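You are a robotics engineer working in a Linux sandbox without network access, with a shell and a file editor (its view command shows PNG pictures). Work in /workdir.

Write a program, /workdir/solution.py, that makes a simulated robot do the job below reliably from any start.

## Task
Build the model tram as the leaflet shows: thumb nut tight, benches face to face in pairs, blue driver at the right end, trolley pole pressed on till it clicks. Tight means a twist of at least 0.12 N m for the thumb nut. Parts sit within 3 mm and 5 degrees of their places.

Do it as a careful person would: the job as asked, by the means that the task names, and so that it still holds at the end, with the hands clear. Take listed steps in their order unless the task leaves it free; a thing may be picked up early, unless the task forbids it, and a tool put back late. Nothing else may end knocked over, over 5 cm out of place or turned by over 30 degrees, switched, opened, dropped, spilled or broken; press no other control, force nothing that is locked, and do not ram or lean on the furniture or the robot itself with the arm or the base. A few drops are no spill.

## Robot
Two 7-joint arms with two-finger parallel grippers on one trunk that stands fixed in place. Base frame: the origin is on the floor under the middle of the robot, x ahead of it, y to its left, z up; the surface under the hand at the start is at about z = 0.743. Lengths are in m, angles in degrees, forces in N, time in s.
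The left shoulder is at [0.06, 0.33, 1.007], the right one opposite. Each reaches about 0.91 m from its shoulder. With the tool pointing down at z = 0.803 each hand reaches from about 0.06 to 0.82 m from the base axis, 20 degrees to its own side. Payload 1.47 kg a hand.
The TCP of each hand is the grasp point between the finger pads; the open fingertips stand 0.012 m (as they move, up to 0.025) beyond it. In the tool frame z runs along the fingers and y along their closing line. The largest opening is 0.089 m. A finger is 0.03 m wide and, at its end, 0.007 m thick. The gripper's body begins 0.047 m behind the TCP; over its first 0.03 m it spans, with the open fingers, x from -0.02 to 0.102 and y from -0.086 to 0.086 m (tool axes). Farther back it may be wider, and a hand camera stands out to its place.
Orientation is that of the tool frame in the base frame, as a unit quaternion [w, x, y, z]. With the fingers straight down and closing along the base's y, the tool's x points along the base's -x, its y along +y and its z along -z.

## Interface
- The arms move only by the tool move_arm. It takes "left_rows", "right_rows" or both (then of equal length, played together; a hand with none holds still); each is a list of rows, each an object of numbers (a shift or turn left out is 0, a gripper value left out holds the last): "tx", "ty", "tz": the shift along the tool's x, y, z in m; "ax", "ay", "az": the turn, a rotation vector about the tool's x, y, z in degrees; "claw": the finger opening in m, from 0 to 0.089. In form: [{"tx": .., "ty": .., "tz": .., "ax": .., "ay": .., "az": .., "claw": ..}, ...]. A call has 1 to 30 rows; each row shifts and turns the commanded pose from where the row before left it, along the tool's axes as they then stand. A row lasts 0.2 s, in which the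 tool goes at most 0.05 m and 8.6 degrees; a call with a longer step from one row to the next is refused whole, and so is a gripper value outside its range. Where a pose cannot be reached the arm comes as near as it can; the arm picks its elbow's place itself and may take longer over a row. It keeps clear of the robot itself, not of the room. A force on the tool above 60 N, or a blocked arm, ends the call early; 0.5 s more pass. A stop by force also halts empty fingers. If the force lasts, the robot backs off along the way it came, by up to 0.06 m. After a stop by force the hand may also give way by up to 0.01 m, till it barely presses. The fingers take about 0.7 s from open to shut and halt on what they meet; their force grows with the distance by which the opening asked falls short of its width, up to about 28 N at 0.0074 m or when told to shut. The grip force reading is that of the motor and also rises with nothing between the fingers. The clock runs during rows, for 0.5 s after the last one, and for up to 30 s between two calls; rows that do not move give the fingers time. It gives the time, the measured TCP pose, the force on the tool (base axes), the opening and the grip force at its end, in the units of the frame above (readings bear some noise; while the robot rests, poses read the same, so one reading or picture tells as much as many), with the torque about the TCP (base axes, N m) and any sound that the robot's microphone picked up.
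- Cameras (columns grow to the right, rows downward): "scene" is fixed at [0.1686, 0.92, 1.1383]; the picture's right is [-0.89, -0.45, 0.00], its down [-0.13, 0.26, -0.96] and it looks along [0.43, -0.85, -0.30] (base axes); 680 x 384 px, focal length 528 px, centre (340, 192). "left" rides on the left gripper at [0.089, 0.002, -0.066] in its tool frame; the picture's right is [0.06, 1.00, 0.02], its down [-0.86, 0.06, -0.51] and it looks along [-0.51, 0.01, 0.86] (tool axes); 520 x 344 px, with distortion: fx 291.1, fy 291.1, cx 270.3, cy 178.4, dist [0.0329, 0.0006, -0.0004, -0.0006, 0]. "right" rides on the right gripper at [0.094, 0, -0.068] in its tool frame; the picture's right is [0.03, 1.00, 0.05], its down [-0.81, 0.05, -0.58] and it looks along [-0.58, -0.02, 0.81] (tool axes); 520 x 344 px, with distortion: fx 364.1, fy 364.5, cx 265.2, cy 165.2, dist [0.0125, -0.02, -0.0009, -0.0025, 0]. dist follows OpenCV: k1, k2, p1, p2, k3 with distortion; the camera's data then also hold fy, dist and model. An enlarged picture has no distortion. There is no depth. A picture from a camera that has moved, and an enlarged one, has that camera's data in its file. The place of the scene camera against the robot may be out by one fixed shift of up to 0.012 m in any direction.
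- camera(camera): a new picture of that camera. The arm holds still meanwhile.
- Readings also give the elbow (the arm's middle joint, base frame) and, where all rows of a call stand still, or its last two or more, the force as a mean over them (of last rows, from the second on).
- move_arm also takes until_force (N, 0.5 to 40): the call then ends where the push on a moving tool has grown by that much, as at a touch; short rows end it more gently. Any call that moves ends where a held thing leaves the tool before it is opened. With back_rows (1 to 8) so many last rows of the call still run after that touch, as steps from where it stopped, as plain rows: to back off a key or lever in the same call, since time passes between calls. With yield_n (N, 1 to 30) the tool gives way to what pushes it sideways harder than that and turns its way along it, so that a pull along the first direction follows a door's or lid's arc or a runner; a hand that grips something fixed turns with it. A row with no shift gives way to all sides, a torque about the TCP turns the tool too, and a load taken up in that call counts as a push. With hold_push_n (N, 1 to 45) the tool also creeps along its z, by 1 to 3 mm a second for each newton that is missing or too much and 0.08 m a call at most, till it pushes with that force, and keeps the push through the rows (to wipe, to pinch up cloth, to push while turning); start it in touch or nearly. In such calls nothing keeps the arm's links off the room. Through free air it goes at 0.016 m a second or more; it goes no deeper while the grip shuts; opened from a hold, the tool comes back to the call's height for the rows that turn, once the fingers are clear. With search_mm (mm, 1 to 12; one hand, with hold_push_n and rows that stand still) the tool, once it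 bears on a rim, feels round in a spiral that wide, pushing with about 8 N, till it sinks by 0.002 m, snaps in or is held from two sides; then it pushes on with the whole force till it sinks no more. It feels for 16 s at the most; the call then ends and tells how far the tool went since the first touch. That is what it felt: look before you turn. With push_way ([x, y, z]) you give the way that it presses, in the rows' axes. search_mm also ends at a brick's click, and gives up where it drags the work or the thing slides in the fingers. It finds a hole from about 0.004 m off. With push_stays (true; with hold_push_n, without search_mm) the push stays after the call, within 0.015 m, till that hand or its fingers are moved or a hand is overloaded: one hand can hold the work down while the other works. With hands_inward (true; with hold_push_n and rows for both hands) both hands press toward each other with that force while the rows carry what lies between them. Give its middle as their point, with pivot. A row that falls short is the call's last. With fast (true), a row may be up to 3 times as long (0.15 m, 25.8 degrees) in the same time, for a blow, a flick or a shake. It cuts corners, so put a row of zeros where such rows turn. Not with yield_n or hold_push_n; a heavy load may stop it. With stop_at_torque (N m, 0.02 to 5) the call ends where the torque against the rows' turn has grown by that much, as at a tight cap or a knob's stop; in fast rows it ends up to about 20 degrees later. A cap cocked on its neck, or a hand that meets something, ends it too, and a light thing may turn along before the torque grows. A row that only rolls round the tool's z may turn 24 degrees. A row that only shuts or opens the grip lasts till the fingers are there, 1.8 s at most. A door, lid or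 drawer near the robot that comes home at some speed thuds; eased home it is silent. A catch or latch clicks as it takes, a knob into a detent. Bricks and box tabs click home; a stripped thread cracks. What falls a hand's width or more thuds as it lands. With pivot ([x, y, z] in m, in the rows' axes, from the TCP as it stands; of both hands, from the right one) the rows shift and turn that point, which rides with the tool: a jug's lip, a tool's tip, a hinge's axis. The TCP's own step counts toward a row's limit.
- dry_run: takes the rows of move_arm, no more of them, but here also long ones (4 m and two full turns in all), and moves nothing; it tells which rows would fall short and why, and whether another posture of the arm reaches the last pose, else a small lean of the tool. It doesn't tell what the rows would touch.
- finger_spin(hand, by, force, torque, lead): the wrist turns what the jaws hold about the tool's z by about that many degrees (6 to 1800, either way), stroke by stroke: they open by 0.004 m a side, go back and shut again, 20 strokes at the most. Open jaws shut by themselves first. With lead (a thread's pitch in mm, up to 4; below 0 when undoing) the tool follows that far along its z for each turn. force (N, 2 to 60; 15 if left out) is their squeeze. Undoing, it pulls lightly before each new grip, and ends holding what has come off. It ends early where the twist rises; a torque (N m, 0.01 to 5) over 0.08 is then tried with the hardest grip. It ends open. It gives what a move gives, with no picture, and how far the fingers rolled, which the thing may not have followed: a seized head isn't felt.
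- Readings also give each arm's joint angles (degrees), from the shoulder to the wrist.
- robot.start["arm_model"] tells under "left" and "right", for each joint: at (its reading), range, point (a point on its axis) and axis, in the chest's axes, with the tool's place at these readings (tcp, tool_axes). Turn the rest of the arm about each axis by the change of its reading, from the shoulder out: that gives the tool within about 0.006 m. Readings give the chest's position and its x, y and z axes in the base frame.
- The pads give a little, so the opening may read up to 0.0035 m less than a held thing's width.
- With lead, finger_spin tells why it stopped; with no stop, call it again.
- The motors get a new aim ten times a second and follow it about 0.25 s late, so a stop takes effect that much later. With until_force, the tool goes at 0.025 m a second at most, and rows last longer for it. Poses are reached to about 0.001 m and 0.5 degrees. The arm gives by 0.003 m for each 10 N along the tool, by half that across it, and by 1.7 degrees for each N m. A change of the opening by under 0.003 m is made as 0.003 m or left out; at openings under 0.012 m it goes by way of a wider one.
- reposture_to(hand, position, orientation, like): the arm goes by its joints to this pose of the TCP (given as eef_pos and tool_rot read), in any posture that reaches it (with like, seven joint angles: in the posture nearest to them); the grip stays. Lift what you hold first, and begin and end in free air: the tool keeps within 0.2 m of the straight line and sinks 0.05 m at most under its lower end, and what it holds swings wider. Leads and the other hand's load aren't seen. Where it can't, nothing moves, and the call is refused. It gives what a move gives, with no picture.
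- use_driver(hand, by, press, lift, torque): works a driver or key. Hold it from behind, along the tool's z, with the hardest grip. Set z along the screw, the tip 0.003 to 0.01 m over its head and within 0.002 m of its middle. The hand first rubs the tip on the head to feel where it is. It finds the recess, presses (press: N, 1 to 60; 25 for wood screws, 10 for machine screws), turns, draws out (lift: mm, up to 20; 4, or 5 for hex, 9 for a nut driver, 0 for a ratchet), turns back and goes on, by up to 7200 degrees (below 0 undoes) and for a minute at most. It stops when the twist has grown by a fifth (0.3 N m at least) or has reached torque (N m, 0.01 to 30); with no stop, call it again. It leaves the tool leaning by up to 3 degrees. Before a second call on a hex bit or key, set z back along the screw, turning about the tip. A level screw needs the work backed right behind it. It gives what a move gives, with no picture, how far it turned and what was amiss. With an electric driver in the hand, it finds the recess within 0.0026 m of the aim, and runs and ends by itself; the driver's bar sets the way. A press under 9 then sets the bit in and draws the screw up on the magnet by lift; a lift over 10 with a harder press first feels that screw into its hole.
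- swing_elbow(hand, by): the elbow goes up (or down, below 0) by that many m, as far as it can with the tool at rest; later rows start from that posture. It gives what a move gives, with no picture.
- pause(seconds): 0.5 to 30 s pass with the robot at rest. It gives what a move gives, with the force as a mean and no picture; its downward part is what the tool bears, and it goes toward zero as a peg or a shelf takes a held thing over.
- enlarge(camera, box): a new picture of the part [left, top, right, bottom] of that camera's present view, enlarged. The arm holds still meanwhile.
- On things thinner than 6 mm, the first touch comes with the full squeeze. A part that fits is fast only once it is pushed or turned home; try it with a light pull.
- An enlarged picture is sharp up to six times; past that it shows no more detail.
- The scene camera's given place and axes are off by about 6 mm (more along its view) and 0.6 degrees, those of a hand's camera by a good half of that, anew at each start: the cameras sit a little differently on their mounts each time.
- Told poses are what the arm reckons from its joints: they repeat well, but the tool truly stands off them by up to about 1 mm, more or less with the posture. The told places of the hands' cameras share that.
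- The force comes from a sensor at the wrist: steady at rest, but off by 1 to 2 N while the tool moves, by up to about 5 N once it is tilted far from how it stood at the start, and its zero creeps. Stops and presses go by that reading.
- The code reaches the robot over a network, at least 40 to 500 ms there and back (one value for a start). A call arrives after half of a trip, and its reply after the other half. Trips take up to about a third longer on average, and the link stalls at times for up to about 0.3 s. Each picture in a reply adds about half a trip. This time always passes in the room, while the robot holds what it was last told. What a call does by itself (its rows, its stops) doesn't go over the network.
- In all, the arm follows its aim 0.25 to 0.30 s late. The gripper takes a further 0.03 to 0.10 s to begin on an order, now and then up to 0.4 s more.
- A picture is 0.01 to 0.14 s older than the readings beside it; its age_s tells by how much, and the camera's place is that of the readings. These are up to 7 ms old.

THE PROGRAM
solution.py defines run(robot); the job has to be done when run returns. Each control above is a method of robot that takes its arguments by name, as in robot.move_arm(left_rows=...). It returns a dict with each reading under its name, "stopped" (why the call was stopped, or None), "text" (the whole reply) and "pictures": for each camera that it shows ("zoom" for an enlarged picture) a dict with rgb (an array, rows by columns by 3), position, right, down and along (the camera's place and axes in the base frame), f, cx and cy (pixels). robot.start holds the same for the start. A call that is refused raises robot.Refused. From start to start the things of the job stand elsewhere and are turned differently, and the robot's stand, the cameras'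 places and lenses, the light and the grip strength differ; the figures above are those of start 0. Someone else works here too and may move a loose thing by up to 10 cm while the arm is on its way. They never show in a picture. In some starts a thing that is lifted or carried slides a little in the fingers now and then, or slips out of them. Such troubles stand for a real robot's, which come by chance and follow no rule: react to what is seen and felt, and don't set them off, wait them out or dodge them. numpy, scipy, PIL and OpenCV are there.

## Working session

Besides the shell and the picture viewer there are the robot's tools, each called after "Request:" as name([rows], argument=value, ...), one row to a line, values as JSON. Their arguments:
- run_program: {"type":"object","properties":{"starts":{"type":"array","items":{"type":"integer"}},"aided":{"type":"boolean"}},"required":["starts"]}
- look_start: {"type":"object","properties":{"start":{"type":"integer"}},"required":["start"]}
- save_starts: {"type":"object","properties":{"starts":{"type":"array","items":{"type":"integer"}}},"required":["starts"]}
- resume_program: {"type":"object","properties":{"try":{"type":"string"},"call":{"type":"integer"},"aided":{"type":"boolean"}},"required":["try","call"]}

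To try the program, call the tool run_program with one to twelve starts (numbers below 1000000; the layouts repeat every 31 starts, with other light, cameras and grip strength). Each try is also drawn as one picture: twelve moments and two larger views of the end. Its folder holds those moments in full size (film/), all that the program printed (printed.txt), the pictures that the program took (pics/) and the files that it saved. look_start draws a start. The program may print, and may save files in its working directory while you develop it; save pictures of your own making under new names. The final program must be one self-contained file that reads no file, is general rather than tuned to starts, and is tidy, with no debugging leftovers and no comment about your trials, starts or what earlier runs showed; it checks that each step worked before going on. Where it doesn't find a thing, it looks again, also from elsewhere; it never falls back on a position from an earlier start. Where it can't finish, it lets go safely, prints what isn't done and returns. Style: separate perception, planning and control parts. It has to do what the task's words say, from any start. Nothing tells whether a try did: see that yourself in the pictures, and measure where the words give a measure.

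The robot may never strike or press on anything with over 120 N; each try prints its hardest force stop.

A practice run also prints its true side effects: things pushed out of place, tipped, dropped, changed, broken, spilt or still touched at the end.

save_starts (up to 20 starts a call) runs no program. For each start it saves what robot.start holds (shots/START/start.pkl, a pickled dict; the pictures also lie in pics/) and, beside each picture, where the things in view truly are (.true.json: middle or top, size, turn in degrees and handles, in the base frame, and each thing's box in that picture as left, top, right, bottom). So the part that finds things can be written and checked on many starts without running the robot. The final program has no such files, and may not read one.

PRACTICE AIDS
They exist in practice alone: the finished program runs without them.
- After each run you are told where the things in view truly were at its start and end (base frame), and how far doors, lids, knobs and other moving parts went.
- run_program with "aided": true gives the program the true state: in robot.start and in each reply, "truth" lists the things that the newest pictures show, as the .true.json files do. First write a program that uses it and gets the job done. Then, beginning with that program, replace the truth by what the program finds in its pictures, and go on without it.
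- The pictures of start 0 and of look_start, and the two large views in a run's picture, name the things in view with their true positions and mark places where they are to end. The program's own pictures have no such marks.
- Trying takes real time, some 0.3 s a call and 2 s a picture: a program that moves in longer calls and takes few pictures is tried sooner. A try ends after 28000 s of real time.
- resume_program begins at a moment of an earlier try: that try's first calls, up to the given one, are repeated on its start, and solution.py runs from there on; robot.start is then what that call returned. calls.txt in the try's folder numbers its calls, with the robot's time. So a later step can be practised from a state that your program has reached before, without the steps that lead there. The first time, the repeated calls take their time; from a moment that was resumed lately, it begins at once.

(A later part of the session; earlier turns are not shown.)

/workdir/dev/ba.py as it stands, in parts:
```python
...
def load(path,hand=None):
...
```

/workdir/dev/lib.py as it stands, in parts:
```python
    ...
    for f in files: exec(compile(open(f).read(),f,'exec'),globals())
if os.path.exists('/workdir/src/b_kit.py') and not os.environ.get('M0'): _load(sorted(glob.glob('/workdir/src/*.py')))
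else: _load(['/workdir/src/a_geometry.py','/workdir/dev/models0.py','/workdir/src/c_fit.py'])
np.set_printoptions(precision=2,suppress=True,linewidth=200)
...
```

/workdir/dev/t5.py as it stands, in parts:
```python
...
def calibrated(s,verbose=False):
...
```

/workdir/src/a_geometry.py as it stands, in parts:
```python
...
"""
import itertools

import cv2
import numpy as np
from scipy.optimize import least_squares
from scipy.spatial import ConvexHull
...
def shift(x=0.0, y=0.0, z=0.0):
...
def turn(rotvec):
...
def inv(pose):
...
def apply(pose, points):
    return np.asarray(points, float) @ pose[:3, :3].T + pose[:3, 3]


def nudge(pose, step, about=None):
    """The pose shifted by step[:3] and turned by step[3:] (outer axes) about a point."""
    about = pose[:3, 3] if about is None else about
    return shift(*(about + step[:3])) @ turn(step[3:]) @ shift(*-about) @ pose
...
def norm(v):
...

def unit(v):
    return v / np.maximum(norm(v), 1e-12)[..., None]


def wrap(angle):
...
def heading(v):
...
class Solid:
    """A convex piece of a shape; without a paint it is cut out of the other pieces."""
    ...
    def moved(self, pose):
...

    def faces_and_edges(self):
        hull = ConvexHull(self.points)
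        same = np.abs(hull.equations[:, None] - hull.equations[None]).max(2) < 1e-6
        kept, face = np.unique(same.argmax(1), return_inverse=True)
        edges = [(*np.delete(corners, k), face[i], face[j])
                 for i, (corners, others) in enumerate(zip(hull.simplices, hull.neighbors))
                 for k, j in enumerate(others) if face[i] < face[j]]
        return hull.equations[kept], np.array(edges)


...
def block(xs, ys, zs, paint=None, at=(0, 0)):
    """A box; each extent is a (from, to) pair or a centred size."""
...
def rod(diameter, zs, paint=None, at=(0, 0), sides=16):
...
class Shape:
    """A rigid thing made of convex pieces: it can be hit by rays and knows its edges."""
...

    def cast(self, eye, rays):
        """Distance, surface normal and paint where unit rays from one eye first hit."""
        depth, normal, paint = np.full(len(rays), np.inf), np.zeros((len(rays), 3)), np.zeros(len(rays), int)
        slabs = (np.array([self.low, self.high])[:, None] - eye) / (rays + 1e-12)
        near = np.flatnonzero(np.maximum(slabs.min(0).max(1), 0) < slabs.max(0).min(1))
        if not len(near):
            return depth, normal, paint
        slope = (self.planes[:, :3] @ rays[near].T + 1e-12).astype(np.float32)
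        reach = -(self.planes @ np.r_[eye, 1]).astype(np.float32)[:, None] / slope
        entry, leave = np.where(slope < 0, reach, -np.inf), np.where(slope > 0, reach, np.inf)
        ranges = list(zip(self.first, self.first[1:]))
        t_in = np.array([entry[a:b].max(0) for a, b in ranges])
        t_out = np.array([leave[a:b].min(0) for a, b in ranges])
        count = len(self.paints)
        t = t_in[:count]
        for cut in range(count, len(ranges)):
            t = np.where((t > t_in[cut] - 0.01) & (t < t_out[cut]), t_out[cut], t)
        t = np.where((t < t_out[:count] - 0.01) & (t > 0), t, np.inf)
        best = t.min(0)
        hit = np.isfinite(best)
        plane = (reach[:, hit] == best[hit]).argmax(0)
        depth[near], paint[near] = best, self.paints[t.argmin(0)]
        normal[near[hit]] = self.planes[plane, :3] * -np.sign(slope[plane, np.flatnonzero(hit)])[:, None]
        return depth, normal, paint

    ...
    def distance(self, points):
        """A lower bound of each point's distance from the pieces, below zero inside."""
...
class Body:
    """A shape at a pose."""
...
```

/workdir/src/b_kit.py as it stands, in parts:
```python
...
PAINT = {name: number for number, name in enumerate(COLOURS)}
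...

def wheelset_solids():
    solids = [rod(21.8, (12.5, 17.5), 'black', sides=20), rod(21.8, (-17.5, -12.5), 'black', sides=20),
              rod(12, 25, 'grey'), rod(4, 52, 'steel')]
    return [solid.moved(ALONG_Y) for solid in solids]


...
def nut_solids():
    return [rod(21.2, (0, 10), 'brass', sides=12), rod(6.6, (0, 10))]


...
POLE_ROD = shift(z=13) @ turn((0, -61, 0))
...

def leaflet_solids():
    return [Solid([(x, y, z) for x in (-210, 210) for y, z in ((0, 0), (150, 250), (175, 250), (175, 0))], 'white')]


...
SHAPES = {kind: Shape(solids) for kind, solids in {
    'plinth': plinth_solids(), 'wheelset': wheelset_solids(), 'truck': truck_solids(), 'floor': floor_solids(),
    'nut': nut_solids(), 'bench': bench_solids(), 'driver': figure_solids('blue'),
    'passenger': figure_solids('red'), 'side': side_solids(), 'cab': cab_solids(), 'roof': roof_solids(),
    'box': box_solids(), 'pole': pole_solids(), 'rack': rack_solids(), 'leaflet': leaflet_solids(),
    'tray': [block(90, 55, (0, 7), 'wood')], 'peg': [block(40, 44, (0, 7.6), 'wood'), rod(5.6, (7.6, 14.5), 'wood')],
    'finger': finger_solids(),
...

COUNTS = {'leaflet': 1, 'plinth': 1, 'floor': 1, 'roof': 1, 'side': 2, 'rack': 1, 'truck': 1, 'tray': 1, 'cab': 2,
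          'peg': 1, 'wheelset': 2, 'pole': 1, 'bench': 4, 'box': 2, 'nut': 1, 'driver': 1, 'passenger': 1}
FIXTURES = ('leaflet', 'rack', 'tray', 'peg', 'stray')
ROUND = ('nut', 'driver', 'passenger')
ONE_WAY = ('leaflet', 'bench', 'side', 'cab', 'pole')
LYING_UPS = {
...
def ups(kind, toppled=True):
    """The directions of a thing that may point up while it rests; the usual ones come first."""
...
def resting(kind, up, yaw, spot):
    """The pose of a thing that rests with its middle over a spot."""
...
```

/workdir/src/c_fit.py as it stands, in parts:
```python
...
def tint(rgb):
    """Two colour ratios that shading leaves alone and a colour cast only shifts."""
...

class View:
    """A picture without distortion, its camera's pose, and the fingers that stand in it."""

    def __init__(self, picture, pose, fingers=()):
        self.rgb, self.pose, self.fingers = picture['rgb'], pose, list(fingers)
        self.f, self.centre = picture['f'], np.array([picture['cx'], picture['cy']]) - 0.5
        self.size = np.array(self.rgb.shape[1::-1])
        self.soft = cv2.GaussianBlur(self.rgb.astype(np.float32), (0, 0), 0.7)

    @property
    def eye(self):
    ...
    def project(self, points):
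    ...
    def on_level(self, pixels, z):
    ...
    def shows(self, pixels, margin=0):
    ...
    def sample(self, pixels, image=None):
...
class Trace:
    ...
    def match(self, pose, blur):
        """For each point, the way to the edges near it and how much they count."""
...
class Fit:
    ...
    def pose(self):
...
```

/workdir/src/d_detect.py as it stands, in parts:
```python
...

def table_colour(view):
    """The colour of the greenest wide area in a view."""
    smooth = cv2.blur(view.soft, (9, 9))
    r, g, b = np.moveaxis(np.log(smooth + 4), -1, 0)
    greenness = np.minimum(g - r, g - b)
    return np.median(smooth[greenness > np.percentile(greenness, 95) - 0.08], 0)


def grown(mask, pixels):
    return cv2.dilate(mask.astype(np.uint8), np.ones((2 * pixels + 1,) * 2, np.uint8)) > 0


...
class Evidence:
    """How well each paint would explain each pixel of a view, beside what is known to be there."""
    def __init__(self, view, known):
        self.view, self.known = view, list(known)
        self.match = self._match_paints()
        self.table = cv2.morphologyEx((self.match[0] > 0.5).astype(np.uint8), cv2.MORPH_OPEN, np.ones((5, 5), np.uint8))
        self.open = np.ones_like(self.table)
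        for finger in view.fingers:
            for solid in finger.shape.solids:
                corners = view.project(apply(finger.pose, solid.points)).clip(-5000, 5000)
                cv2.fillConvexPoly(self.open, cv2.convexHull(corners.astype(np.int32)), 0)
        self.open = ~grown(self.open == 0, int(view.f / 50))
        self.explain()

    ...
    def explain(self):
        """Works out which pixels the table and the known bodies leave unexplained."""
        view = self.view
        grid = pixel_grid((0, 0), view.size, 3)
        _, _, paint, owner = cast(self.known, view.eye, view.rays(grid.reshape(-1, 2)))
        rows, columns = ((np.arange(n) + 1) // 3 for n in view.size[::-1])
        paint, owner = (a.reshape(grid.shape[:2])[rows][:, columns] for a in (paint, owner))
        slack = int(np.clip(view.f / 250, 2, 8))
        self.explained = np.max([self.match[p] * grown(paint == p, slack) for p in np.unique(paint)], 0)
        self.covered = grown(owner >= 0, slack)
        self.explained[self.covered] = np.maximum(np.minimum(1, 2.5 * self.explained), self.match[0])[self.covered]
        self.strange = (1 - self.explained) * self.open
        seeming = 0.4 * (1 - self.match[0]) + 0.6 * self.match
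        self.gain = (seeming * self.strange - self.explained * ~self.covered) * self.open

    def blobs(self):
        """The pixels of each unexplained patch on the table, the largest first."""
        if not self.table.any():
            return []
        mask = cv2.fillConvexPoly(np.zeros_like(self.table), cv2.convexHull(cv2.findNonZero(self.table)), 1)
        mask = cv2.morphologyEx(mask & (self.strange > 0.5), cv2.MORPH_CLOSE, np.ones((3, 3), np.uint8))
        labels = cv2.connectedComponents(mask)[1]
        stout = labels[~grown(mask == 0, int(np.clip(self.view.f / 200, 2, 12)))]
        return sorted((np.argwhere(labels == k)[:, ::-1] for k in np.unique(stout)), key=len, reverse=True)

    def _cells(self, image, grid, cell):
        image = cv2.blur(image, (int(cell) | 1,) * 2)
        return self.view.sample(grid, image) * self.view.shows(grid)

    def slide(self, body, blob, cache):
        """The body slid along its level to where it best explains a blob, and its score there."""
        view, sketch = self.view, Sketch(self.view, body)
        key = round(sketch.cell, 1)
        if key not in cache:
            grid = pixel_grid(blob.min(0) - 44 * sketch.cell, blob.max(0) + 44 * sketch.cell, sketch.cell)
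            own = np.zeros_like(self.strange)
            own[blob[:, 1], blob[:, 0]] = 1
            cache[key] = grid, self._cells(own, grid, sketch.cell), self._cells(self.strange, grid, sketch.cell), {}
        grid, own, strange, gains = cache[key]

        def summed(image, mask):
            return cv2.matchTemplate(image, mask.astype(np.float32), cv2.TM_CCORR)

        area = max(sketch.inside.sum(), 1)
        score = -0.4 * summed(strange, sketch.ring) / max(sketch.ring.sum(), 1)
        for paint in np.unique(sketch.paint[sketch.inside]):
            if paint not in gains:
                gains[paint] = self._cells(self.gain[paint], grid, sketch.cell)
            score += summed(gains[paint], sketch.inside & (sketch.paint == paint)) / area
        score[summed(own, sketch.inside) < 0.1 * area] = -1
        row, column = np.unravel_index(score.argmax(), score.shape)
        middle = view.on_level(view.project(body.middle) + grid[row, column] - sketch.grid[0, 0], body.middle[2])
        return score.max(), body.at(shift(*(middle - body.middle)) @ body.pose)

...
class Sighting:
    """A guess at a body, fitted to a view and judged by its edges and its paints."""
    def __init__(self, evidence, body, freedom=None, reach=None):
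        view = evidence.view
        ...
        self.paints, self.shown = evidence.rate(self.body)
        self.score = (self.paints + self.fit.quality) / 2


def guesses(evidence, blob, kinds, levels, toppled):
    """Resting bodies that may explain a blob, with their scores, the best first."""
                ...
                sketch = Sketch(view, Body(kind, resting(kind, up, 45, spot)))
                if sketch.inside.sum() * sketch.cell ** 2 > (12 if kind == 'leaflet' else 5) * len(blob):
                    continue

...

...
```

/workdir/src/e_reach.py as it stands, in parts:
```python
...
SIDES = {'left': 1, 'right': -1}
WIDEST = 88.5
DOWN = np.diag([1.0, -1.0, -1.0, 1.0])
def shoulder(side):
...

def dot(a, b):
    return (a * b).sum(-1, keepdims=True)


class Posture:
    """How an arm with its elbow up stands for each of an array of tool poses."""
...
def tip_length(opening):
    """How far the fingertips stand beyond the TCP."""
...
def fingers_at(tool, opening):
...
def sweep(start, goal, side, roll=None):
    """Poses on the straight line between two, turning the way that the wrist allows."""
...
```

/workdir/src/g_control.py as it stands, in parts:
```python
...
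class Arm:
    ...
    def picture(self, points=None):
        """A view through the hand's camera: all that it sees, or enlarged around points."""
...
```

View /workdir/dev/v/a.png

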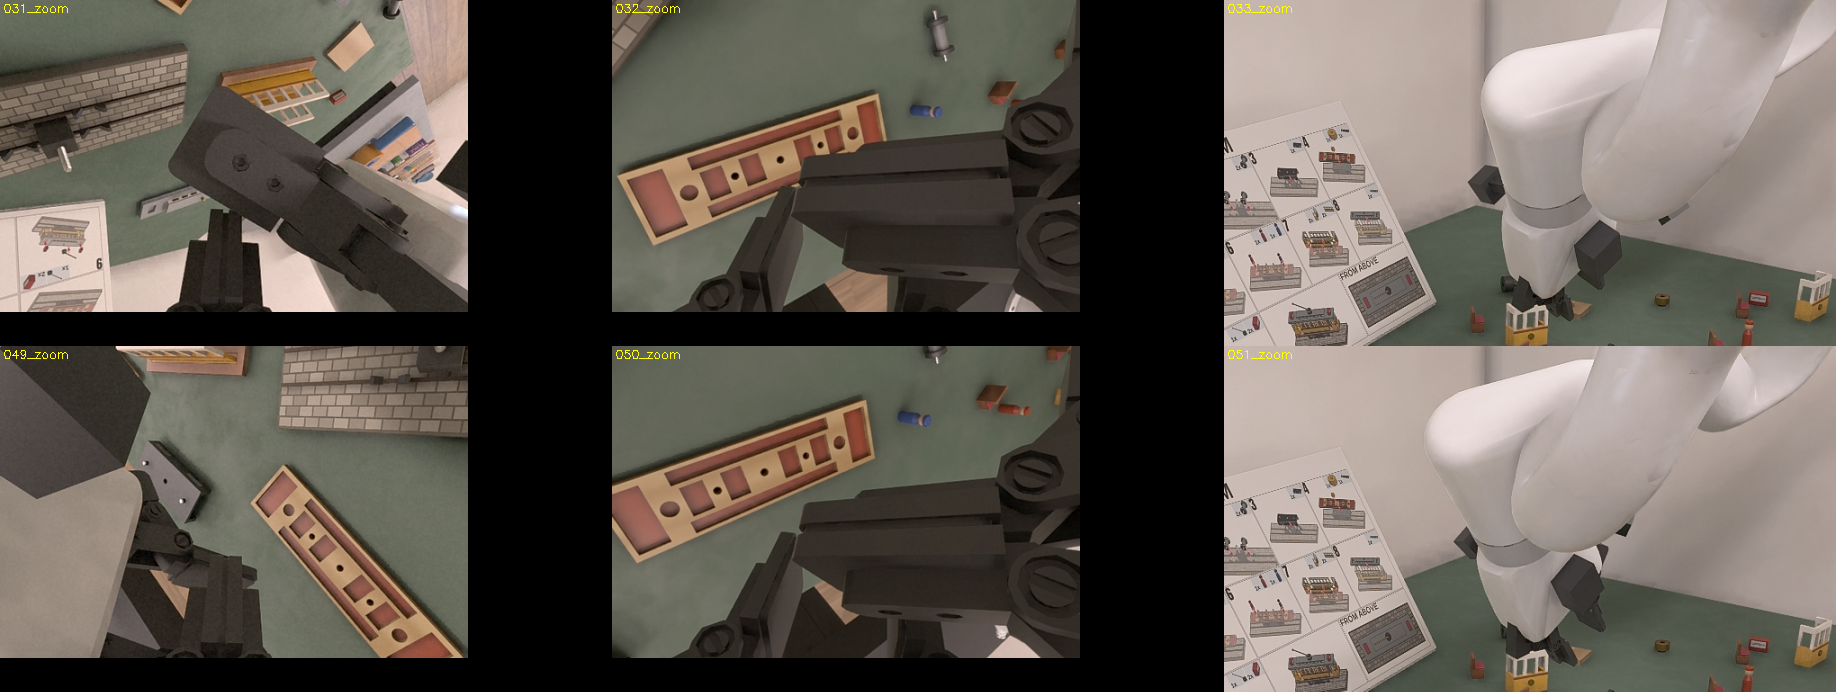

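```bash
cd /workdir && python3 - <<'E'
s=open('src/a_geometry.py').read()
s=s.replace("import itertools\n","import functools\nimport itertools\nfrom dataclasses import dataclass\n")
s=s.replace('''    def faces_and_edges(self):''','''    def skin(self, spacing):
        """Points spread over the surface."""
        points = []
        for corners in self.points[ConvexHull(self.points).simplices]:
            count = int(1.5 * norm(corners - np.roll(corners, 1, 0)).max() / spacing) + 1
            i, j = np.triu_indices(count + 1)
            points.append(np.c_[i, j - i, count - j] @ corners / count)
        points = np.vstack([self.points, *points])
        return points[np.unique(np.rint(points / spacing), axis=0, return_index=True)[1]]

    def faces_and_edges(self):''')
s=s.replace('''    return np.asarray(points, float) @ pose[:3, :3].T + pose[:3, 3]
''','''    return np.asarray(points, float) @ pose[:3, :3].T + pose[:3, 3]


def apply_each(poses, points):
    return points @ np.swapaxes(poses[..., :3, :3], -1, -2) + poses[..., None, :3, 3]
''')
s=s.replace('''def unit(v):''','''def dot(a, b):
    return (a * b).sum(-1, keepdims=True)


def unit(v):''')
s=s.replace('''    def cast(self, eye, rays):
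        """Distance, surface''','''    @functools.cached_property
    def skin(self):
        return np.vstack([solid.skin(np.clip(self.radius / 10, 3, 25)) for solid in self.solids if solid.paint])

    def cast(self, eye, rays):
        """Distance, surface''')
open('src/a_geometry.py','w').write(s)

s=open('src/b_kit.py').read()
s=s.replace('''def leaflet_solids():
    return [Solid([(x, y, z) for x in (-210, 210) for y, z in ((0, 0), (150, 250), (175, 250), (175, 0))], 'white')]
''','''def leaflet_shape(ys):
    """The sloping leaflet as a flight of steps; its lower edge runs along y."""
    return Shape([block((x, 180), ys, (0, 1.7 * (x + 10)), 'white') for x in range(0, 150, 10)])
''')
s=s.replace(" 'leaflet': leaflet_solids(),","").replace("'leaflet': 1, ","").replace("ONE_WAY = ('leaflet', ","ONE_WAY = (").replace("block(90, 55, (0, 7)","block(81, 54, (0, 6)")
s+='''

def likenesses(kind):
    """The turns that leave a part as it is."""
    if kind in ROUND:
        return [turn(Z * angle) for angle in range(0, 360, 30)]
    if kind == 'wheelset':
        return [turn(Z * end) @ turn(Y * roll) for end in (0, 180) for roll in range(0, 360, 15)]
    return [np.eye(4)] if kind in ONE_WAY else [np.eye(4), turn(Z * 180)]


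# Where a face tells a thing's front from its back: the marked strip and a plain one, as (xs, y, zs).
MARKS = {
    'plinth': ((np.linspace(-26, 26, 27), -55, (4, 6, 8)), (np.r_[-100:-40:4, 40:100:4], -55, (4, 6, 8))),
    'side': ((np.linspace(-55, 55, 40), -3, (23.7, 24.7)), (np.linspace(-55, 55, 40), -3, (15, 18))),
}

# Where fingers can take a part: the point between the pads, their closing line, and the width there.
AROUND = [apply(turn(Z * angle), Y) for angle in range(0, 180, 30)]
PINCHES = {
    'plinth': [((0, 0, 33), Y, 20), ((0, 0, 33), X, 26)],
    'wheelset': [((0, 0, 0), Y, 52), ((0, 15, 0), X, 21.8), ((0, -15, 0), X, 21.8)],
    'truck': [((0, 0, 13), Y, 50)],
    'floor': [((x, 0, 4.5), Y, 58) for x in (0, -45, 45)],
    'nut': [((0, 0, 5), axis, 21) for axis in AROUND],
    'bench': [((-3, 0, 13), Y, 24), ((0, 0, 9), X, 16)],
    'driver': [((0, 0, 17), axis, 12) for axis in AROUND],
    'passenger': [((0, 0, 17), axis, 12) for axis in AROUND],
    'side': [((0, -1, 47), Y, 4), *[((x, -1, 28), Z, 56) for x in (0, -42, 42)]],
    'cab': [((0, 0, 21), Y, 48), ((0, 0, 48), Y, 48), *[((0, y, z), X, 22) for y in (-19, 19) for z in (21, 48)]],
    'roof': [*[((x, 0, 9), Y, 56) for x in (0, -40, 40, -80, 80)], *[((0, 0, 27), axis, 6) for axis in AROUND]],
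    'box': [((0, 0, 10), Y, 26), ((0, 0, 10), X, 12)],
    'pole': [(apply(POLE_ROD, Z * along), POLE_ROD[:3, 0], 2.3) for along in (28, 40, 47)],
}

# The grip from above with which a part is built in: where the fingertips end, and the width along y.
SEATING_GRIPS = {
    'wheelset': ((0, 0, -7), 52), 'truck': ((0, 0, 6), 50), 'floor': ((0, 0, 1.3), 58), 'nut': ((0, 0, 2), 21),
    'bench': ((0, 0, 7.5), 24), 'driver': ((7.5, 0, 12), 12), 'passenger': ((7.5, 0, 12), 12),
    'side': ((0, -1, 35), 4), 'cab': ((0, 0, 22), 48), 'roof': ((0, 0, 2.5), 56), 'box': ((0, 0, 7.5), 26),
    'pole': ((-5, 0, 3), 24),
}


@dataclass(eq=False)
class Seat:
    """Where a part belongs: its pose on an earlier part, and how far it slides down into it."""
    name: str
    kind: str
    base: str
    pose: np.ndarray
    depth: float


def facing(x, y, z, way):
    return shift(x, y, z) @ turn(Z * (0 if way > 0 else 180))


# The leaflet's steps in their order; x runs to the right for one who reads the plinth's nameplate.
SEATS = [
    Seat('left wheelset', 'wheelset', 'plinth', shift(-32, 0, 26), 9),
    Seat('right wheelset', 'wheelset', 'plinth', shift(32, 0, 26), 9),
    Seat('truck', 'truck', 'plinth', shift(z=24), 24),
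    Seat('floor', 'floor', 'truck', shift(z=20), 20),
    Seat('thumb nut', 'nut', 'floor', shift(z=8), 12),
    *[Seat(f'bench {number}', 'bench', 'floor', facing(x, 0, 3, way), 5)
      for number, (x, way) in enumerate(((-54, 1), (-24, -1), (24, 1), (54, -1)), 1)],
    Seat('driver', 'driver', 'floor', facing(74, 0, 3, 1), 5),
    Seat('passenger', 'passenger', 'floor', facing(-74, 0, 3, -1), 5),
    Seat('near side', 'side', 'floor', facing(0, -21, 3, 1), 5),
    Seat('far side', 'side', 'floor', facing(0, 21, 3, -1), 5),
    Seat('right cab', 'cab', 'floor', facing(95, 0, 3, 1), 5),
    Seat('left cab', 'cab', 'floor', facing(-95, 0, 3, -1), 5),
    Seat('roof', 'roof', 'floor', shift(z=55), 4),
    Seat('right destination box', 'box', 'roof', shift(94, 0, 8.3), 5),
    Seat('left destination box', 'box', 'roof', shift(-94, 0, 8.3), 5),
    Seat('trolley pole', 'pole', 'roof', facing(0, 0, 23, -1), 8),
]
'''
s=s.replace('''    return [rod(21.2, (0, 10), 'brass', sides=12), rod(6.6, (0, 10))]''','''    return [rod(21, (0, 10), 'brass', sides=24), rod(6.6, (0, 10))]''')
open('src/b_kit.py','w').write(s)

s=open('src/c_fit.py').read()
s=s.replace('''    def __init__(self, picture, pose, fingers=()):''','''    def __init__(self, picture, pose, fingers=(), green=None):''')
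s=s.replace('''(0, 0), 0.7)
''','''(0, 0), 0.7)
        self.green = table_colour(self.soft) if green is None else green
''')
s=s.replace('''class View:
    """A picture without distortion, its camera's pose, and the fingers that stand in it."""''','''def table_colour(image):
    """The colour of the greenest wide area in a picture."""
    smooth = cv2.blur(image, (9, 9))
    r, g, b = np.moveaxis(np.log(smooth + 4), -1, 0)
    greenness = np.minimum(g - r, g - b)
    return np.median(smooth[greenness > np.percentile(greenness, 95) - 0.08], 0)


class View:
    """A picture without distortion, its camera's pose, the fingers in it, and the table's colour."""''')
open('src/c_fit.py','w').write(s)

s=open('src/d_detect.py').read()
a=s.index('def table_colour'); b=s.index('def grown'); s=s[:a]+s[b:]
s=s.replace('''        self.strange = (1 - self.explained) * self.open
''','''        printed = [number for number, body in enumerate(self.known) if body.kind in ('leaflet', 'hand')]
        self.explained[grown(np.isin(owner, printed), 3 * slack)] = 1
        self.strange = (1 - self.explained) * self.open
''')
a=s.index('    def blobs(self):'); b=s.index('    def _cells')
s=s[:a]+'''    def blobs(self):
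        """The pixels of each unexplained patch on the table, the largest first."""
        mask = self.within & (self.strange > 0.5)
        mask = cv2.morphologyEx(mask.astype(np.uint8), cv2.MORPH_CLOSE, np.ones((3, 3), np.uint8))
        labels = cv2.connectedComponents(mask)[1]
        stout = labels[~grown(mask == 0, int(np.clip(self.view.f / 200, 2, 12)))]
        return sorted((np.argwhere(labels == k)[:, ::-1] for k in np.unique(stout)), key=len, reverse=True)

    def mask(self, blob):
        mask = np.zeros_like(self.strange)
        mask[blob[:, 1], blob[:, 0]] = 1
        return mask

    def wholeness(self, blob):
        """The share of a blob's border that is not cut off by a finger or by the edge of picture or table."""
        mask = np.pad(self.mask(blob), 3)
        return np.pad(self.within & self.open, 3)[grown(mask, 3) & ~grown(mask, 2)].mean()

'''+s[b:]
s=s.replace('''        self.open = np.ones_like(self.table)
''','''        self.within, self.open = np.zeros_like(self.table), np.ones_like(self.table)
        ground = [np.argwhere(self.table)[:, ::-1]]
        ground += [view.project(body.hull) for body in self.known if body.kind == 'plinth']
        if sum(map(len, ground)):
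            cv2.fillConvexPoly(self.within, cv2.convexHull(np.vstack(ground).clip(-5000, 5000).astype(np.int32)), 1)
''')
s=s.replace('''            own = np.zeros_like(self.strange)
            own[blob[:, 1], blob[:, 0]] = 1
            cache[key] = grid, self._cells(own, grid, sketch.cell), self._cells(self.strange, grid, sketch.cell), {}
''','''            cache[key] = grid, *(self._cells(image, grid, sketch.cell) for image in (self.mask(blob), self.strange)), {}
''')
s=s.replace("(12 if kind == 'leaflet' else 5) * len(blob)","5 * len(blob)")
s+='''

def recognise(evidence, kinds, levels, toppled):
    """Sightings of the things that a view leaves unexplained; each then counts as known in it."""
    view, found, barren = evidence.view, [], set()
    while len(found) < 8:
        blobs = [blob for blob in evidence.blobs() if tuple(blob[0]) not in barren
                 and (evidence.wholeness(blob) > 0.8 or view.shows(blob, view.size / 3).any())]
        if not blobs or len(barren) > 4:
            break
        sightings = [Sighting(evidence, body) for _, body in guesses(evidence, blobs[0], kinds, levels, toppled)[:6]]
        sightings = [sighting for sighting in sightings if sighting.is_sound]
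        if sightings:
            found.append(max(sightings, key=lambda s: s.score + 0.03 * np.log(s.body.shape.radius)))
            evidence.known.append(found[-1].body)
            evidence.explain()
        else:
            barren.add(tuple(blobs[0][0]))
    return found


def stray(view, blob, level):
    """A body that stands for a blob which is none of the known things."""
    centre, size, yaw = cv2.minAreaRect(view.on_level(blob, level)[:, :2].astype(np.float32))
    shape = Shape([block(size[0] + 1, size[1] + 1, (0, min(60, 5 + 1.5 * min(size))), 'wood')])
    return Body('stray', shift(*centre, level) @ turn(Z * yaw), shape)


def mark_strength(view, body, others):
    """How much the marked strip of a body differs from the plain one; None where they do not show."""
    colours = []
    for xs, y, zs in MARKS[body.kind]:
        points = apply(body.pose, [(x, y, z) for x in xs for z in zs])
        pixels = view.project(points)
        depth = cast([body, *others, *view.fingers], view.eye, unit(points - view.eye))[0]
        seen = view.shows(pixels, 2) & (depth > norm(points - view.eye) - 2.5)
        if seen.sum() < 15:
            return None
        colours.append(view.sample(pixels[None, seen])[0].mean(0))
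    return norm(tint(colours[0]) - tint(colours[1]))


def straight_edge(points):
    """The frame of the longest line of points across the robot's front, and where they lie along it."""
    def lined_up(yaw):
        local = apply(turn(Z * -yaw), points)
        depth = np.sort(local[:, 0])
        start = depth[np.argmax(np.searchsorted(depth, depth + 14) - np.arange(len(depth)))]
        return local[np.abs(local[:, 0] - start - 7) <= 7]

    yaw = max(np.arange(-50, 50, 0.5), key=lambda yaw: len(lined_up(yaw)))
    return turn(Z * yaw) @ shift(np.median(lined_up(yaw)[:, 0])), lined_up(yaw)[:, 1]


class Table:
    """The table's height and outline, and the leaflet on it, as far as wide views have shown them."""

    def __init__(self, level):
        self.level, self.shots, self.leaflet = level, [], None

    def add(self, evidence):
        table = cv2.morphologyEx(evidence.table, cv2.MORPH_OPEN, np.ones((13, 13), np.uint8)) > 0
        rim = table & grown(~table & evidence.open, 1)
        paper = ~grown(evidence.match[PAINT['white']] < 0.6, 1)
        self.shots.append((evidence.view, [np.argwhere(mask)[:, ::-1] for mask in (
            table & grown(~np.pad(table, 1), 1)[1:-1, 1:-1], rim, rim & grown(paper, 5))]))

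    def _points(self, which):
        points = np.vstack([view.on_level(pixels[which], self.level) for view, pixels in self.shots])
        return np.unique(np.rint(points[norm(points[:, :2]) < 1500] / 5), axis=0) * 5

    def outline(self):
        rim, pale = self._points(1), self._points(2)
        self.frame = straight_edge(rim[rim[:, 0] < 600])[0]
        local = apply(inv(self.frame), self._points(0))
        self.low, self.high = np.r_[0, local[:, 1].min()], local[:, :2].max(0)
        pale = pale[(self.edge_gap(pale) > 40) & (apply(inv(self.frame), pale)[:, 0] > 380)]
        self.leaflet = None
        if len(pale) > 30:
            frame, along = straight_edge(pale)
            along = max(np.split(np.sort(along), np.flatnonzero(np.diff(np.sort(along)) > 60) + 1), key=len)
            unseen = max(0, 425 - np.ptp(along))
            self.leaflet = Body('leaflet', shift(z=self.level) @ frame,
                                leaflet_shape((along[0] - unseen, along[-1] + unseen)))

    def wall_gap(self, points):
        """How far points are from the lines of the side and back edges, where walls may stand."""
        local = apply(inv(self.frame), points)
        return np.minimum((self.high - local[..., :2]).min(-1), local[..., 1] - self.low[1])

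    def edge_gap(self, points):
        return np.minimum(self.wall_gap(points), apply(inv(self.frame), points)[..., 0])
'''
s=s.replace('''        self.score = (self.paints + self.fit.quality) / 2
''','''        self.score = (self.paints + self.fit.quality) / 2
        self.is_sound = self.shown > 0.5 and self.score > (0.5 if body.kind in FIXTURES else 0.62)
''')
open('src/d_detect.py','w').write(s)

s=open('src/e_reach.py').read()
s=s.replace('''def dot(a, b):
    return (a * b).sum(-1, keepdims=True)


''','')
s+='''

class Hand:
    """The room that a gripper takes at an opening: as a shape, and as points on fingers, body and wrist."""
    BODY = [block((-22, 30), 106, (-80, -47), 'white'), block(74, 106, (-150, -80), 'white'),
            block((-57, -31), 32, (-122, -80), 'finger'), block((73, 113), 40, (-102, -62), 'finger'),
            Solid([(x, y, z) for x, z in ((37, -120), (37, -140), (85, -90), (85, -105)) for y in (-9, 9)], 'finger')]
    WRIST = rod(96, (-295, -150), 'white', sides=8)

    def __init__(self, opening):
        pieces = [[solid.moved(finger.pose) for finger in fingers_at(np.eye(4), opening)]
                  for solid in SHAPES['finger'].solids]
        self.shape = Shape([*sum(pieces, []), *self.BODY, self.WRIST])
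        self.fingers = np.vstack([solid.skin(4) for solid in sum(pieces[:3], [])])
        self.body = np.vstack([solid.skin(14) for solid in pieces[3] + self.BODY])
        self.wrist = self.WRIST.skin(30)


@functools.cache
def hand_at(opening):
    return Hand(min(opening, WIDEST))


class Terrain:
    """The heights of the things on the table, each spread sideways by a few margins."""
    CELL, CORNER, CELLS = 2.0, np.array([0.0, -1000.0]), np.array([700, 1000])

    def __init__(self, table, bodies):
        self.table = table
        self.top = np.full(self.CELLS[::-1], table.level, np.float32)
        pieces = [apply(body.pose, solid.points) for body in bodies for solid in body.shape.solids if solid.paint]
        for points in sorted(pieces, key=lambda points: points[:, 2].max()):
            cv2.fillConvexPoly(self.top, cv2.convexHull(self.cells(points)), float(points[:, 2].max()))
        self.spread = {margin: cv2.dilate(self.top, np.ones((margin + 1,) * 2, np.uint8)) for margin in (2, 8, 22)}

    def cells(self, points):
        return np.clip(np.rint((points[..., :2] - self.CORNER) / self.CELL), 0, self.CELLS - 1).astype(np.int32)

    def above(self, points, margin):
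        cells = self.cells(points)
        return (points[..., 2] - self.spread[margin][cells[..., 1], cells[..., 0]]).min(-1)

    def free_radius(self, points):
        empty = cv2.distanceTransform((self.top < self.table.level + 1).astype(np.uint8), cv2.DIST_L2, 5)
        cells = self.cells(points)
        return np.minimum(self.CELL * empty[cells[..., 1], cells[..., 0]], self.table.edge_gap(points) - 25)

    def headroom(self, poses, opening, side, margins=(2, 8)):
        """How far tool poses could sink before hand or forearm meet something; far below zero at a wall."""
        hand, posture = hand_at(round(opening)), Posture(poses, side)
        ring = np.array([(0, 0, -55), *[apply(turn(Z * angle), (55, 0, -35)) for angle in range(0, 360, 45)]])
        arm = np.concatenate([apply_each(poses, hand.wrist),
                              *[(posture.wrist - back * posture.forearm)[..., None, :] + ring for back in (0, 90, 180)]], -2)
        body = apply_each(poses, hand.body)
        room = np.min([self.above(apply_each(poses, hand.fingers), margins[0]),
                       self.above(body, margins[1]) - 5, self.above(arm, 22) - 10], 0)
        return np.where(np.minimum(self.table.wall_gap(body).min(-1), self.table.wall_gap(arm).min(-1) - 25) > -10,
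                        room, -1000)

    def route(self, arm, start, goal, opening, load=None):
        """Poses from a start to a goal that rise just enough to pass over things; None if there is no way."""
        poses = sweep(start, goal, arm.side, arm.roll if start is arm.aim else None)
        room = self.headroom(poses, opening, arm.side, (22, 22))
        if load:
            room = np.minimum(room, self.above(apply_each(poses @ load.pose, load.shape.skin), 22))
        if room.min() < -250:
            return None
        needed = maximum_filter1d(poses[:, 2, 3] - room + 14, 3)
        arch = np.minimum(np.maximum.accumulate(needed), np.maximum.accumulate(needed[::-1])[::-1])
        poses[:, 2, 3] = np.maximum(poses[:, 2, 3], arch)
        return [*poses, goal]
'''
open('src/e_reach.py','w').write(s)
s=open('src/a_geometry.py').read()
s=s.replace("from scipy.optimize","from scipy.ndimage import maximum_filter1d\nfrom scipy.optimize")
open('src/a_geometry.py','w').write(s)
E
cat > src/f_plan.py <<'E'


# ======================================================================================
# Planning: grips, places to set things down, handovers and viewpoints
# ======================================================================================

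SPREAD = 14.0


class World:
    """What is believed of the table: the loose things on it, and the parts built in, by seat name."""

    def __init__(self, table):
        self.table, self.loose, self.model, self.reserved = table, [], {}, []

    def bodies(self, but=None):
        return [body for body in [*self.loose, *self.model.values(), self.table.leaflet] if body and body is not but]

    def terrain(self, but=None):
        return Terrain(self.table, self.bodies(but))

    def of_kind(self, kind):
        return [body for body in self.loose if body.kind == kind]

    def place_of(self, seat):
        return self.model[seat.base].pose @ seat.pose


@dataclass
class Grips:
    """Tool poses in a part's frame, with the width held and a cost for each."""
    poses: np.ndarray
    widths: np.ndarray
    costs: np.ndarray


@dataclass
class Plan:
    """An arm takes a body with a grip and brings it to a goal: its seat, a free spot, or the other hand."""
    cost: float
    side: str
    body: Body
    grip: np.ndarray
    width: float
    goal: np.ndarray
    to_seat: bool = False
    onward: 'Plan' = None


@functools.cache
def moving_grips(kind):
    """Grips from all around a part's pinches in which only the pads touch it."""
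    shape, found = SHAPES[kind], []
    for point, axis, width in PINCHES[kind]:
        frame = shift(*point)
        along = unit(np.cross(axis, np.cross(axis, Z if abs(axis[2]) < 0.8 else Y)))
        frame[:3, :3] = np.c_[np.cross(axis, along), axis, along]
        hands = [hand_at(width + extra).shape for extra in (1, SPREAD)]
        for lean, flip, depth, aside in itertools.product(range(0, 360, 15), (0, 180), (3, 6, 10), (0, -8, 8)):
            grip = frame @ turn(Y * lean) @ turn(Z * flip) @ shift(aside, 0, depth - tip_length(width))
            points = apply(inv(grip), shape.skin)
            points = points[points[:, 2] < 26]
            if all(hand.distance(points).min() > 0.1 for hand in hands):
                lever = norm((point - shape.middle)[:2])
                found.append((grip, width, 6 / depth + abs(aside) / 8 + lever / 30 + (6 if width == 6 else 0)))
    return Grips(*map(np.array, zip(*found)))


def seating_grips(kind, place, seat):
    """The grips with which a part can be built in, and the pose in which it then ends."""
    tip, width = SEATING_GRIPS[kind]
    found = []
    for flip, likeness in itertools.product((0, 180), likenesses(kind)):
        grip = shift(*tip) @ turn(Z * flip) @ DOWN @ shift(z=-tip_length(width))
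        looks_outward = (seat.pose @ grip)[0, 0] * seat.pose[0, 3] < -40
        found.append((likeness @ grip, width, 1.5 * looks_outward, place @ inv(likeness)))
    *grips, goals = map(np.array, zip(*found))
    return Grips(*grips), goals


def effort(tools, side):
    """The cost of an arm's tool poses near the table: strain and lean, and infinite out of reach."""
    lean = np.degrees(np.arccos(np.clip(-tools[..., 2, 2], -1, 1)))
    return np.where((lean < 68) & (np.abs(tools[..., 2, 1]) < 0.5), Posture(tools, side).strain + lean / 15, np.inf)


def in_order(costs, limit):
    """The indices of the lowest finite costs, the lowest first."""
    order = np.argsort(costs, axis=None)[:limit]
    return zip(*np.unravel_index(order[np.isfinite(costs.ravel()[order])], costs.shape))


class Planner:
    """Finds ways to bring one loose body to its seat, or to other places on the table."""

    def __init__(self, world, body):
        self.world, self.kind, self.terrain = world, body.kind, world.terrain(body)
        self.ground = Terrain(world.table, world.bodies(body) + world.reserved)

    def _fits(self, tool, width, side):
        return all(self.terrain.headroom(tool, width + extra, side) > 0.4 for extra in (0, SPREAD))

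    def _picks(self, body, grips, side):
        """The cost of taking a body where it lies with each grip."""
        costs = grips.costs + effort(body.pose @ grips.poses, side)
        for (k,) in in_order(costs, None):
            if not self._fits(body.pose @ grips.poses[k], grips.widths[k], side):
                costs[k] = np.inf
        return costs

    def _seatings(self, seat, side):
        """The seating grips, with what it costs an arm to build the part in with each."""
        grips, goals = seating_grips(self.kind, self.world.place_of(seat), seat)
        hovers = shift(z=seat.depth + 25) @ goals @ grips.poses
        room = self.terrain.headroom(hovers, grips.widths[0], side)
        grips.costs = np.where(room > -20, grips.costs + effort(hovers, side), np.inf)
        return grips, goals

    def direct(self, body, seat):
        plans = []
        for side in SIDES:
            grips, goals = self._seatings(seat, side)
            costs = self._picks(body, grips, side)
            plans += [Plan(costs[k], side, body, grips.poses[k], grips.widths[k], goals[k], True)
                      for (k,) in in_order(costs, 3)]
        return sorted(plans, key=lambda plan: plan.cost)

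    def spots(self, body, up_directions, spacing=40):
        """Resting poses on free parts of the table, with a cost for distance and lack of room."""
        grid = np.array(list(itertools.product(range(320, 800, spacing), range(-600, 640, spacing),
                                               [self.world.table.level])))
        room = self.ground.free_radius(grid) - body.shape.radius * (0.6 if body.shape.radius > 60 else 1)
        grid, room = grid[room > 14], room[room > 14]
        turned = np.array([resting(self.kind, up, yaw, np.zeros(3)) for up in up_directions for yaw in range(0, 360, 30)])
        poses = (np.array([shift(*spot) for spot in grid]).reshape(-1, 1, 4, 4) @ turned).reshape(-1, 4, 4)
        costs = np.repeat(norm(grid - body.middle) / 200 + 40 / room, len(turned))
        points = apply_each(poses, body.shape.skin[::3])
        free = (self.ground.above(points * (1, 1, 0) + Z * self.world.table.level, 22) > -1) \
            & (self.world.table.edge_gap(points).min(-1) > 30)
        return poses[free], costs[free]

    def moves(self, body, goals, goal_costs, limit=6):
        """Plans that set a body down at one of some poses."""
        grips, plans = moving_grips(self.kind), []
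        for side in SIDES:
            picks = self._picks(body, grips, side)
            usable = np.array([k for (k,) in in_order(picks, 240)], int)
            costs = np.where(norm(goals[:, :3, 3] - shoulder(side)) < 830, goal_costs, np.inf)
            near = np.array([k for (k,) in in_order(costs, 900)], int)
            near = np.r_[near[:100], near[100::5]]
            if not len(usable) or not len(near):
                continue
            tools = goals[near, None] @ grips.poses[usable]
            total = costs[near, None] + picks[usable] + effort(tools, side)
            for column, k in enumerate(usable):
                lowest = apply_each(tools[:, column], hand_at(round(grips.widths[k])).shape.hull)[..., 2].min(-1)
                total[lowest < self.world.table.level + 0.4, column] = np.inf
            taken = set()
            for row, column in in_order(total, 1500):
                k = usable[column]
                if len(taken) < 2 * limit and not {('goal', row), ('grip', k)} & taken \
                        and self._fits(tools[row, column], grips.widths[k], side):
                    taken |= {('goal', row), ('grip', k)}
                    plans.append(Plan(total[row, column], side, body, grips.poses[k], grips.widths[k], goals[near[row]]))
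        return sorted(plans, key=lambda plan: plan.cost)

    def stagings(self, body, seat):
        """Plans that set a body down where it can be taken with a seating grip."""
        goals, costs = self.spots(body, ups(self.kind, False))
        onward = np.full(len(goals), np.inf)
        for side in SIDES:
            grips, _ = self._seatings(seat, side)
            onward = np.minimum(onward, (grips.costs + effort(goals[:, None] @ grips.poses, side)).min(1, initial=np.inf))
        return self.moves(body, goals, costs + 1.5 * onward + 4)

    def handovers(self, body, seat):
        """Plans in which one hand lifts a body and the other takes it over with a seating grip."""
        grips, plans = moving_grips(self.kind), []
        for giver, taker in itertools.permutations(SIDES):
            picks, (seatings, goals) = self._picks(body, grips, giver), self._seatings(seat, taker)
            pairs = picks[:, None] + seatings.costs
            for k, n in in_order(pairs, None):
                giving, taking = hand_at(round(grips.widths[k]) + 8), hand_at(seatings.widths[n] + SPREAD)
                between = inv(seatings.poses[n]) @ grips.poses[k]
                room = min(taking.shape.distance(apply(between, giving.fingers[::3])).min(),
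                           taking.shape.distance(apply(between, giving.body)).min() - 3)
                pairs[k, n] += 12 / room if room > 2.5 else np.inf
            for k, n in in_order(pairs, 4):
                for cost, meeting in self._meetings(giver, grips.poses[k], taker, seatings.poses[n]):
                    onward = Plan(0, taker, body, seatings.poses[n], seatings.widths[n], goals[n], True)
                    plans.append(Plan(pairs[k, n] + cost, giver, body, grips.poses[k], grips.widths[k], meeting,
                                      onward=onward))
        return sorted(plans, key=lambda plan: plan.cost)

    def _meetings(self, giver, giving, taker, taking):
        """Poses of a part, low over free table, that both hands reach with their grips."""
        level, inward = self.world.table.level, -SIDES[taker]
        grid = np.array(list(itertools.product(range(400, 720, 40), range(-240, 280, 40), (level + 90, level + 170))))
        costs = 60 / np.clip(self.ground.free_radius(grid), 10, 80) + np.abs(grid[:, 1]) / 200 + (grid[:, 2] - level) / 60
        best = np.argsort(costs)[:40]
        turned = np.array([turn(Z * yaw) @ turn(X * inward * lean) @ turn(Z * roll) @ DOWN for yaw, lean, roll in
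                           itertools.product(range(-60, 61, 20), range(25, 75, 15), range(0, 360, 20))])
        takes = np.array([shift(*spot) for spot in grid[best]])[:, None] @ turned
        gives = takes @ inv(taking) @ giving
        total = costs[best, None] + Posture(takes, taker).strain + Posture(gives, giver).strain \
            + 3 * norm(takes[..., :3, 2] - unit(inward * Y - Z)) + 3 * norm(gives[..., :3, 2] + unit(inward * Y + Z))
        clear = ((total[k], takes[k] @ inv(taking)) for k in in_order(total, 400)
                 if min(self.terrain.headroom(takes[k], 40, taker), self.terrain.headroom(gives[k], 40, giver)) > 30)
        return itertools.islice(clear, 0, 30, 15)

    def plans(self, body, seat):
        """Plans that bring a body to its seat or nearer to it, the best first."""
        direct = self.direct(body, seat)
        yield from direct
        yield from self.stagings(body, seat) if self.kind != 'pole' else ()
        yield from self.handovers(body, seat) if self.kind in ('pole', 'side') else ()
        goals, costs = self.spots(body, ups(self.kind), 70)
        middle = norm(goals[:, :2, 3] - (520, 0)) / 100
        yield from self.moves(body, goals, costs + middle + (0 if self.kind == 'pole' else 6 * (1 - goals[:, 2, 2])))


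def in_the_way(body, places):
    """Whether a body lies too near each of some places of the plinth."""
    margin = {'floor': 18, 'truck': 22, 'wheelset': 22, 'tray': 10, 'peg': 10, 'stray': 10, 'leaflet': 70}.get(body.kind, 32)
    local = (apply(body.pose, body.shape.skin[::2])[:, :2] - places[:, None, :2, 3]) @ places[:, :2, :2]
    return (np.abs(local) < SHAPES['plinth'].high[:2] + margin).all(-1).any(-1)


def work_places(world, plinth):
    """Places for the plinth, its present one first, with costs for poor reach, for clearing and for the move."""
    table = world.table
    moves = np.array(list(itertools.product(range(420, 700, 20), range(-200, 220, 20), range(-90, 91, 15))))
    places = np.array([plinth.pose, *[shift(x, y, table.level) @ turn(Z * (heading(plinth.pose[:, 0]) + yaw))
                                      for x, y, yaw in moves]])
    costs = np.r_[0, 2 + norm(moves[:, :2] - plinth.middle[:2]) / 150 + np.abs(moves[:, 2]) / 90]
    tools = np.array([shift(x, 0, 175) @ turn(Z * flip) @ DOWN for x in (-95, 0, 95) for flip in (0, 180)])
    strains = np.array([Posture(places[:, None] @ tools, side).strain for side in SIDES])
    costs += np.minimum(strains, 4).mean((0, 2)) * 6
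    costs += np.where(np.isfinite(strains.reshape(2, -1, 3, 2).min((0, 3))).all(1), 0, 100)
    edge = table.edge_gap(apply_each(places, plinth.shape.hull)).min(-1)
    costs += np.where(edge > 20, 60 / np.clip(edge, 20, 100), 100)
    for body in world.bodies(plinth):
        movable = body.kind not in (*FIXTURES, 'side')
        costs[1:] += in_the_way(body, places[1:]) * ((2.5 if body.shape.radius > 30 else 1.5) if movable else 1000)
    return places, np.where(costs < 500, costs, np.inf)


def viewpoint(mount, target, distance, attitude, above_middle=0.15):
    """The tool pose of a given attitude whose camera sees a target from a distance, clear of the fingers."""
    camera = attitude @ mount
    return shift(*(target - distance * unit(camera[:3, :3] @ (0, -above_middle, 1)) - camera[:3, 3])) @ attitude


def attitude(yaw, tilt, ahead=0):
    """A tool that points down with its camera toward yaw; tilt steepens the view, ahead leans it along x."""
    return turn(Y * -ahead) @ turn(Z * yaw) @ turn(Y * -tilt) @ DOWN


def viewpoints(terrain, arm, target, distance, yaw, tilt):
    """Reachable viewpoints for a target with room below them, the nearest to the wished one first."""
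    changes = np.array(list(itertools.product(range(-180, 180, 15), (-15, 0, 15, 30), (0, 15, 30), (0, 60))))
    tools = np.array([viewpoint(arm.mount, target, distance + farther, attitude(yaw + around, tilt + steeper, ahead))
                      for around, steeper, ahead, farther in changes])
    costs = Posture(tools, arm.side).strain + norm(changes / (15, 15, 20, 60))
    return (tools[k] for (k,) in in_order(costs, None) if terrain.headroom(tools[k], arm.opening, arm.side, (22, 22)) > 14)
E
cd dev; cat > t7.py <<'E'
from t5 import *
for s in map(int,sys.argv[1:]):
    V,B,z=calibrated(s); t=time.time(); T=Table(z); W=World(T)
    for h in SIDES:
        g=[v for v in V if v.side==h][0].green
        for v in V:
            if v.side==h: v.green=g
    for v in V:
        if v.tag=='wide': T.add(Evidence(v,[]))
    T.outline(); print(s,'table',heading(T.frame[:,0]),T.frame[:2,3],T.low,T.high,'leaflet',T.leaflet and (heading(T.leaflet.pose[:,0]),apply(inv(T.frame),T.leaflet.middle),T.leaflet.shape.high-T.leaflet.shape.low))
    out=[]
    for v in V:
        if v.tag!='zoom': continue
        ev=Evidence(v,W.bodies())
        for x in recognise(ev,COUNTS,lambda k:[z+4] if k=='side' else [z],False):
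            W.loose.append(x.body); m=[b for b in B if b.kind==x.body.kind]; e=''
            if m:
                b=min(m,key=lambda b:norm(b.middle-x.body.middle)); e=f' {norm(b.middle-x.body.middle):.1f}'+(f'/{wrap(heading(b.pose[:,0])-heading(x.body.pose[:,0])):.0f}' if b.kind in ONE_WAY else '')
            out.append(f'{x.body.kind} {x.score:.2f}{e}')
    print(round(time.time()-t),'s',', '.join(out)); print('  missing',{k:n-len(W.of_kind(k)) for k,n in COUNTS.items() if n!=len(W.of_kind(k))})
E
python3 t7.py 0 1 3 9 13
```

```text
0 table -4.5 [434.46 -34.19] [   0.   -583.78] [756.46 719.44] leaflet (np.float64(9.0), array([557.57, 128.97, 871.55]), array([180.  , 429.94, 255.  ]))
20 s bench 0.86 1.3/1, tray 0.88, wheelset 0.80 1.4, side 0.79 2.0/-0, side 0.77 1.7/-0, roof 0.87 1.9, peg 0.83, truck 0.89 1.3, box 0.66, box 0.68, box 0.71, floor 0.93 1.3, plinth 0.88 1.8, passenger 0.92 1.6, nut 0.84, bench 0.83 1.7/-1, box 0.87, cab 0.89 0.7/0, bench 0.82 1.2/-1, peg 0.68, pole 0.67, box 0.91, driver 0.92 0.7, bench 0.82 0.1/-1, cab 0.89 0.7/-0, wheelset 0.71 0.8
  missing {'rack': 1, 'peg': -1, 'box': -3}
1 table -7.0 [461.39 -56.65] [   0.   -663.45] [640.27 614.05] leaflet (np.float64(-8.0), array([524.13,  -3.76, 863.29]), array([180.  , 449.72, 255.  ]))
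21 s tray 0.68, roof 0.80 1.7, tray 0.89, side 0.74 1.7/180, side 0.74 1.2/-0, peg 0.71, nut 0.64, nut 0.64, nut 0.68, nut 0.66, box 0.96, cab 0.94 0.9/-1, bench 0.79 0.9/-1, bench 0.81 1.0/-0, pole 0.72, peg 0.66, nut 0.83, cab 0.85 0.4/0, driver 0.92 0.7, bench 0.81 1.3/-0, passenger 0.92 0.7, bench 0.78 0.8/-0, plinth 0.89 1.3, floor 0.91 1.1
  missing {'rack': 1, 'truck': 1, 'tray': -1, 'peg': -1, 'wheelset': 2, 'box': 1, 'nut': -4}
3 table 7.0 [354.74  43.56] [   0.   -593.42] [757.54 712.12] leaflet (np.float64(3.0000000000000004), array([558.66, 151.35, 859.56]), array([180.  , 434.26, 255.  ]))
28 s peg 0.65, peg 0.80, bench 0.66 562.4/162, box 0.87, box 0.91, side 0.70 1.2/1, box 0.65, peg 0.66, roof 0.91 1.6, rack 0.83, box 0.69, truck 0.88 1.3, bench 0.72 187.9/1, wheelset 0.68 1.0, side 0.78 4.2/-180, floor 0.95 0.6, bench 0.74 155.1/-90, nut 0.90, box 0.78, passenger 0.70 175.5, passenger 0.67 138.5, plinth 0.86 1.0, pole 0.79, bench 0.77 180.5/90, box 0.79, bench 0.76 224.4/90, passenger 0.67 0.4, passenger 0.66 0.4, passenger 0.71 0.5, bench 0.79 0.2/-1, peg 0.92, bench 0.77 1.3/-0, wheelset 0.72 0.9, bench 0.74 0.6/-0, cab 0.87 1.0/-0, cab 0.88 1.0/0, bench 0.75 0.6/-1, driver 0.79 0.8
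  missing {'tray': 1, 'peg': -3, 'bench': -5, 'box': -4, 'passenger': -4}
9 table 1.5000000000000002 [400.02  10.48] [   0.   -607.75] [753.61 694.31] leaflet (np.float64(-0.5), array([552.15, -50.7 , 869.72]), array([180.  , 550.02, 255.  ]))
19 s box 0.90, roof 0.85 2.0, tray 0.75, wheelset 0.73 1.3, bench 0.89 1.1/1, truck 0.95 0.8, side 0.79 1.5/0, rack 0.81, side 0.87 1.7/-180, plinth 0.87 2.6, bench 0.90 1.3/1, floor 0.95 1.0, cab 0.86 3.0/-0, bench 0.81 2.5/-0, wheelset 0.73 2.9, cab 0.85 5.0/1, box 0.85, bench 0.82 0.8/0, nut 0.81, peg 0.73, pole 0.76, passenger 0.84 1.1, driver 0.91 0.8
  missing {}
13 table 0.0 [325.   0.] [   0. -645.] [760. 655.] leaflet (np.float64(5.5), array([592.39, -34.57, 861.74]), array([180.  , 433.08, 255.  ]))
18 s tray 0.68, bench 0.81 0.5/-0, wheelset 0.70 1.2, rack 0.84, roof 0.90 1.4, truck 0.84 1.1, plinth 0.85 2.3, floor 0.86 0.5, driver 0.90 0.9, peg 0.77, wheelset 0.79 0.9, nut 0.79, passenger 0.90 1.1, box 0.77, bench 0.84 1.3/-0, bench 0.83 1.6/-0, cab 0.86 0.6/-0, cab 0.88 0.5/-0, box 0.76, bench 0.82 1.3/0
  missing {'side': 2, 'pole': 1}
```

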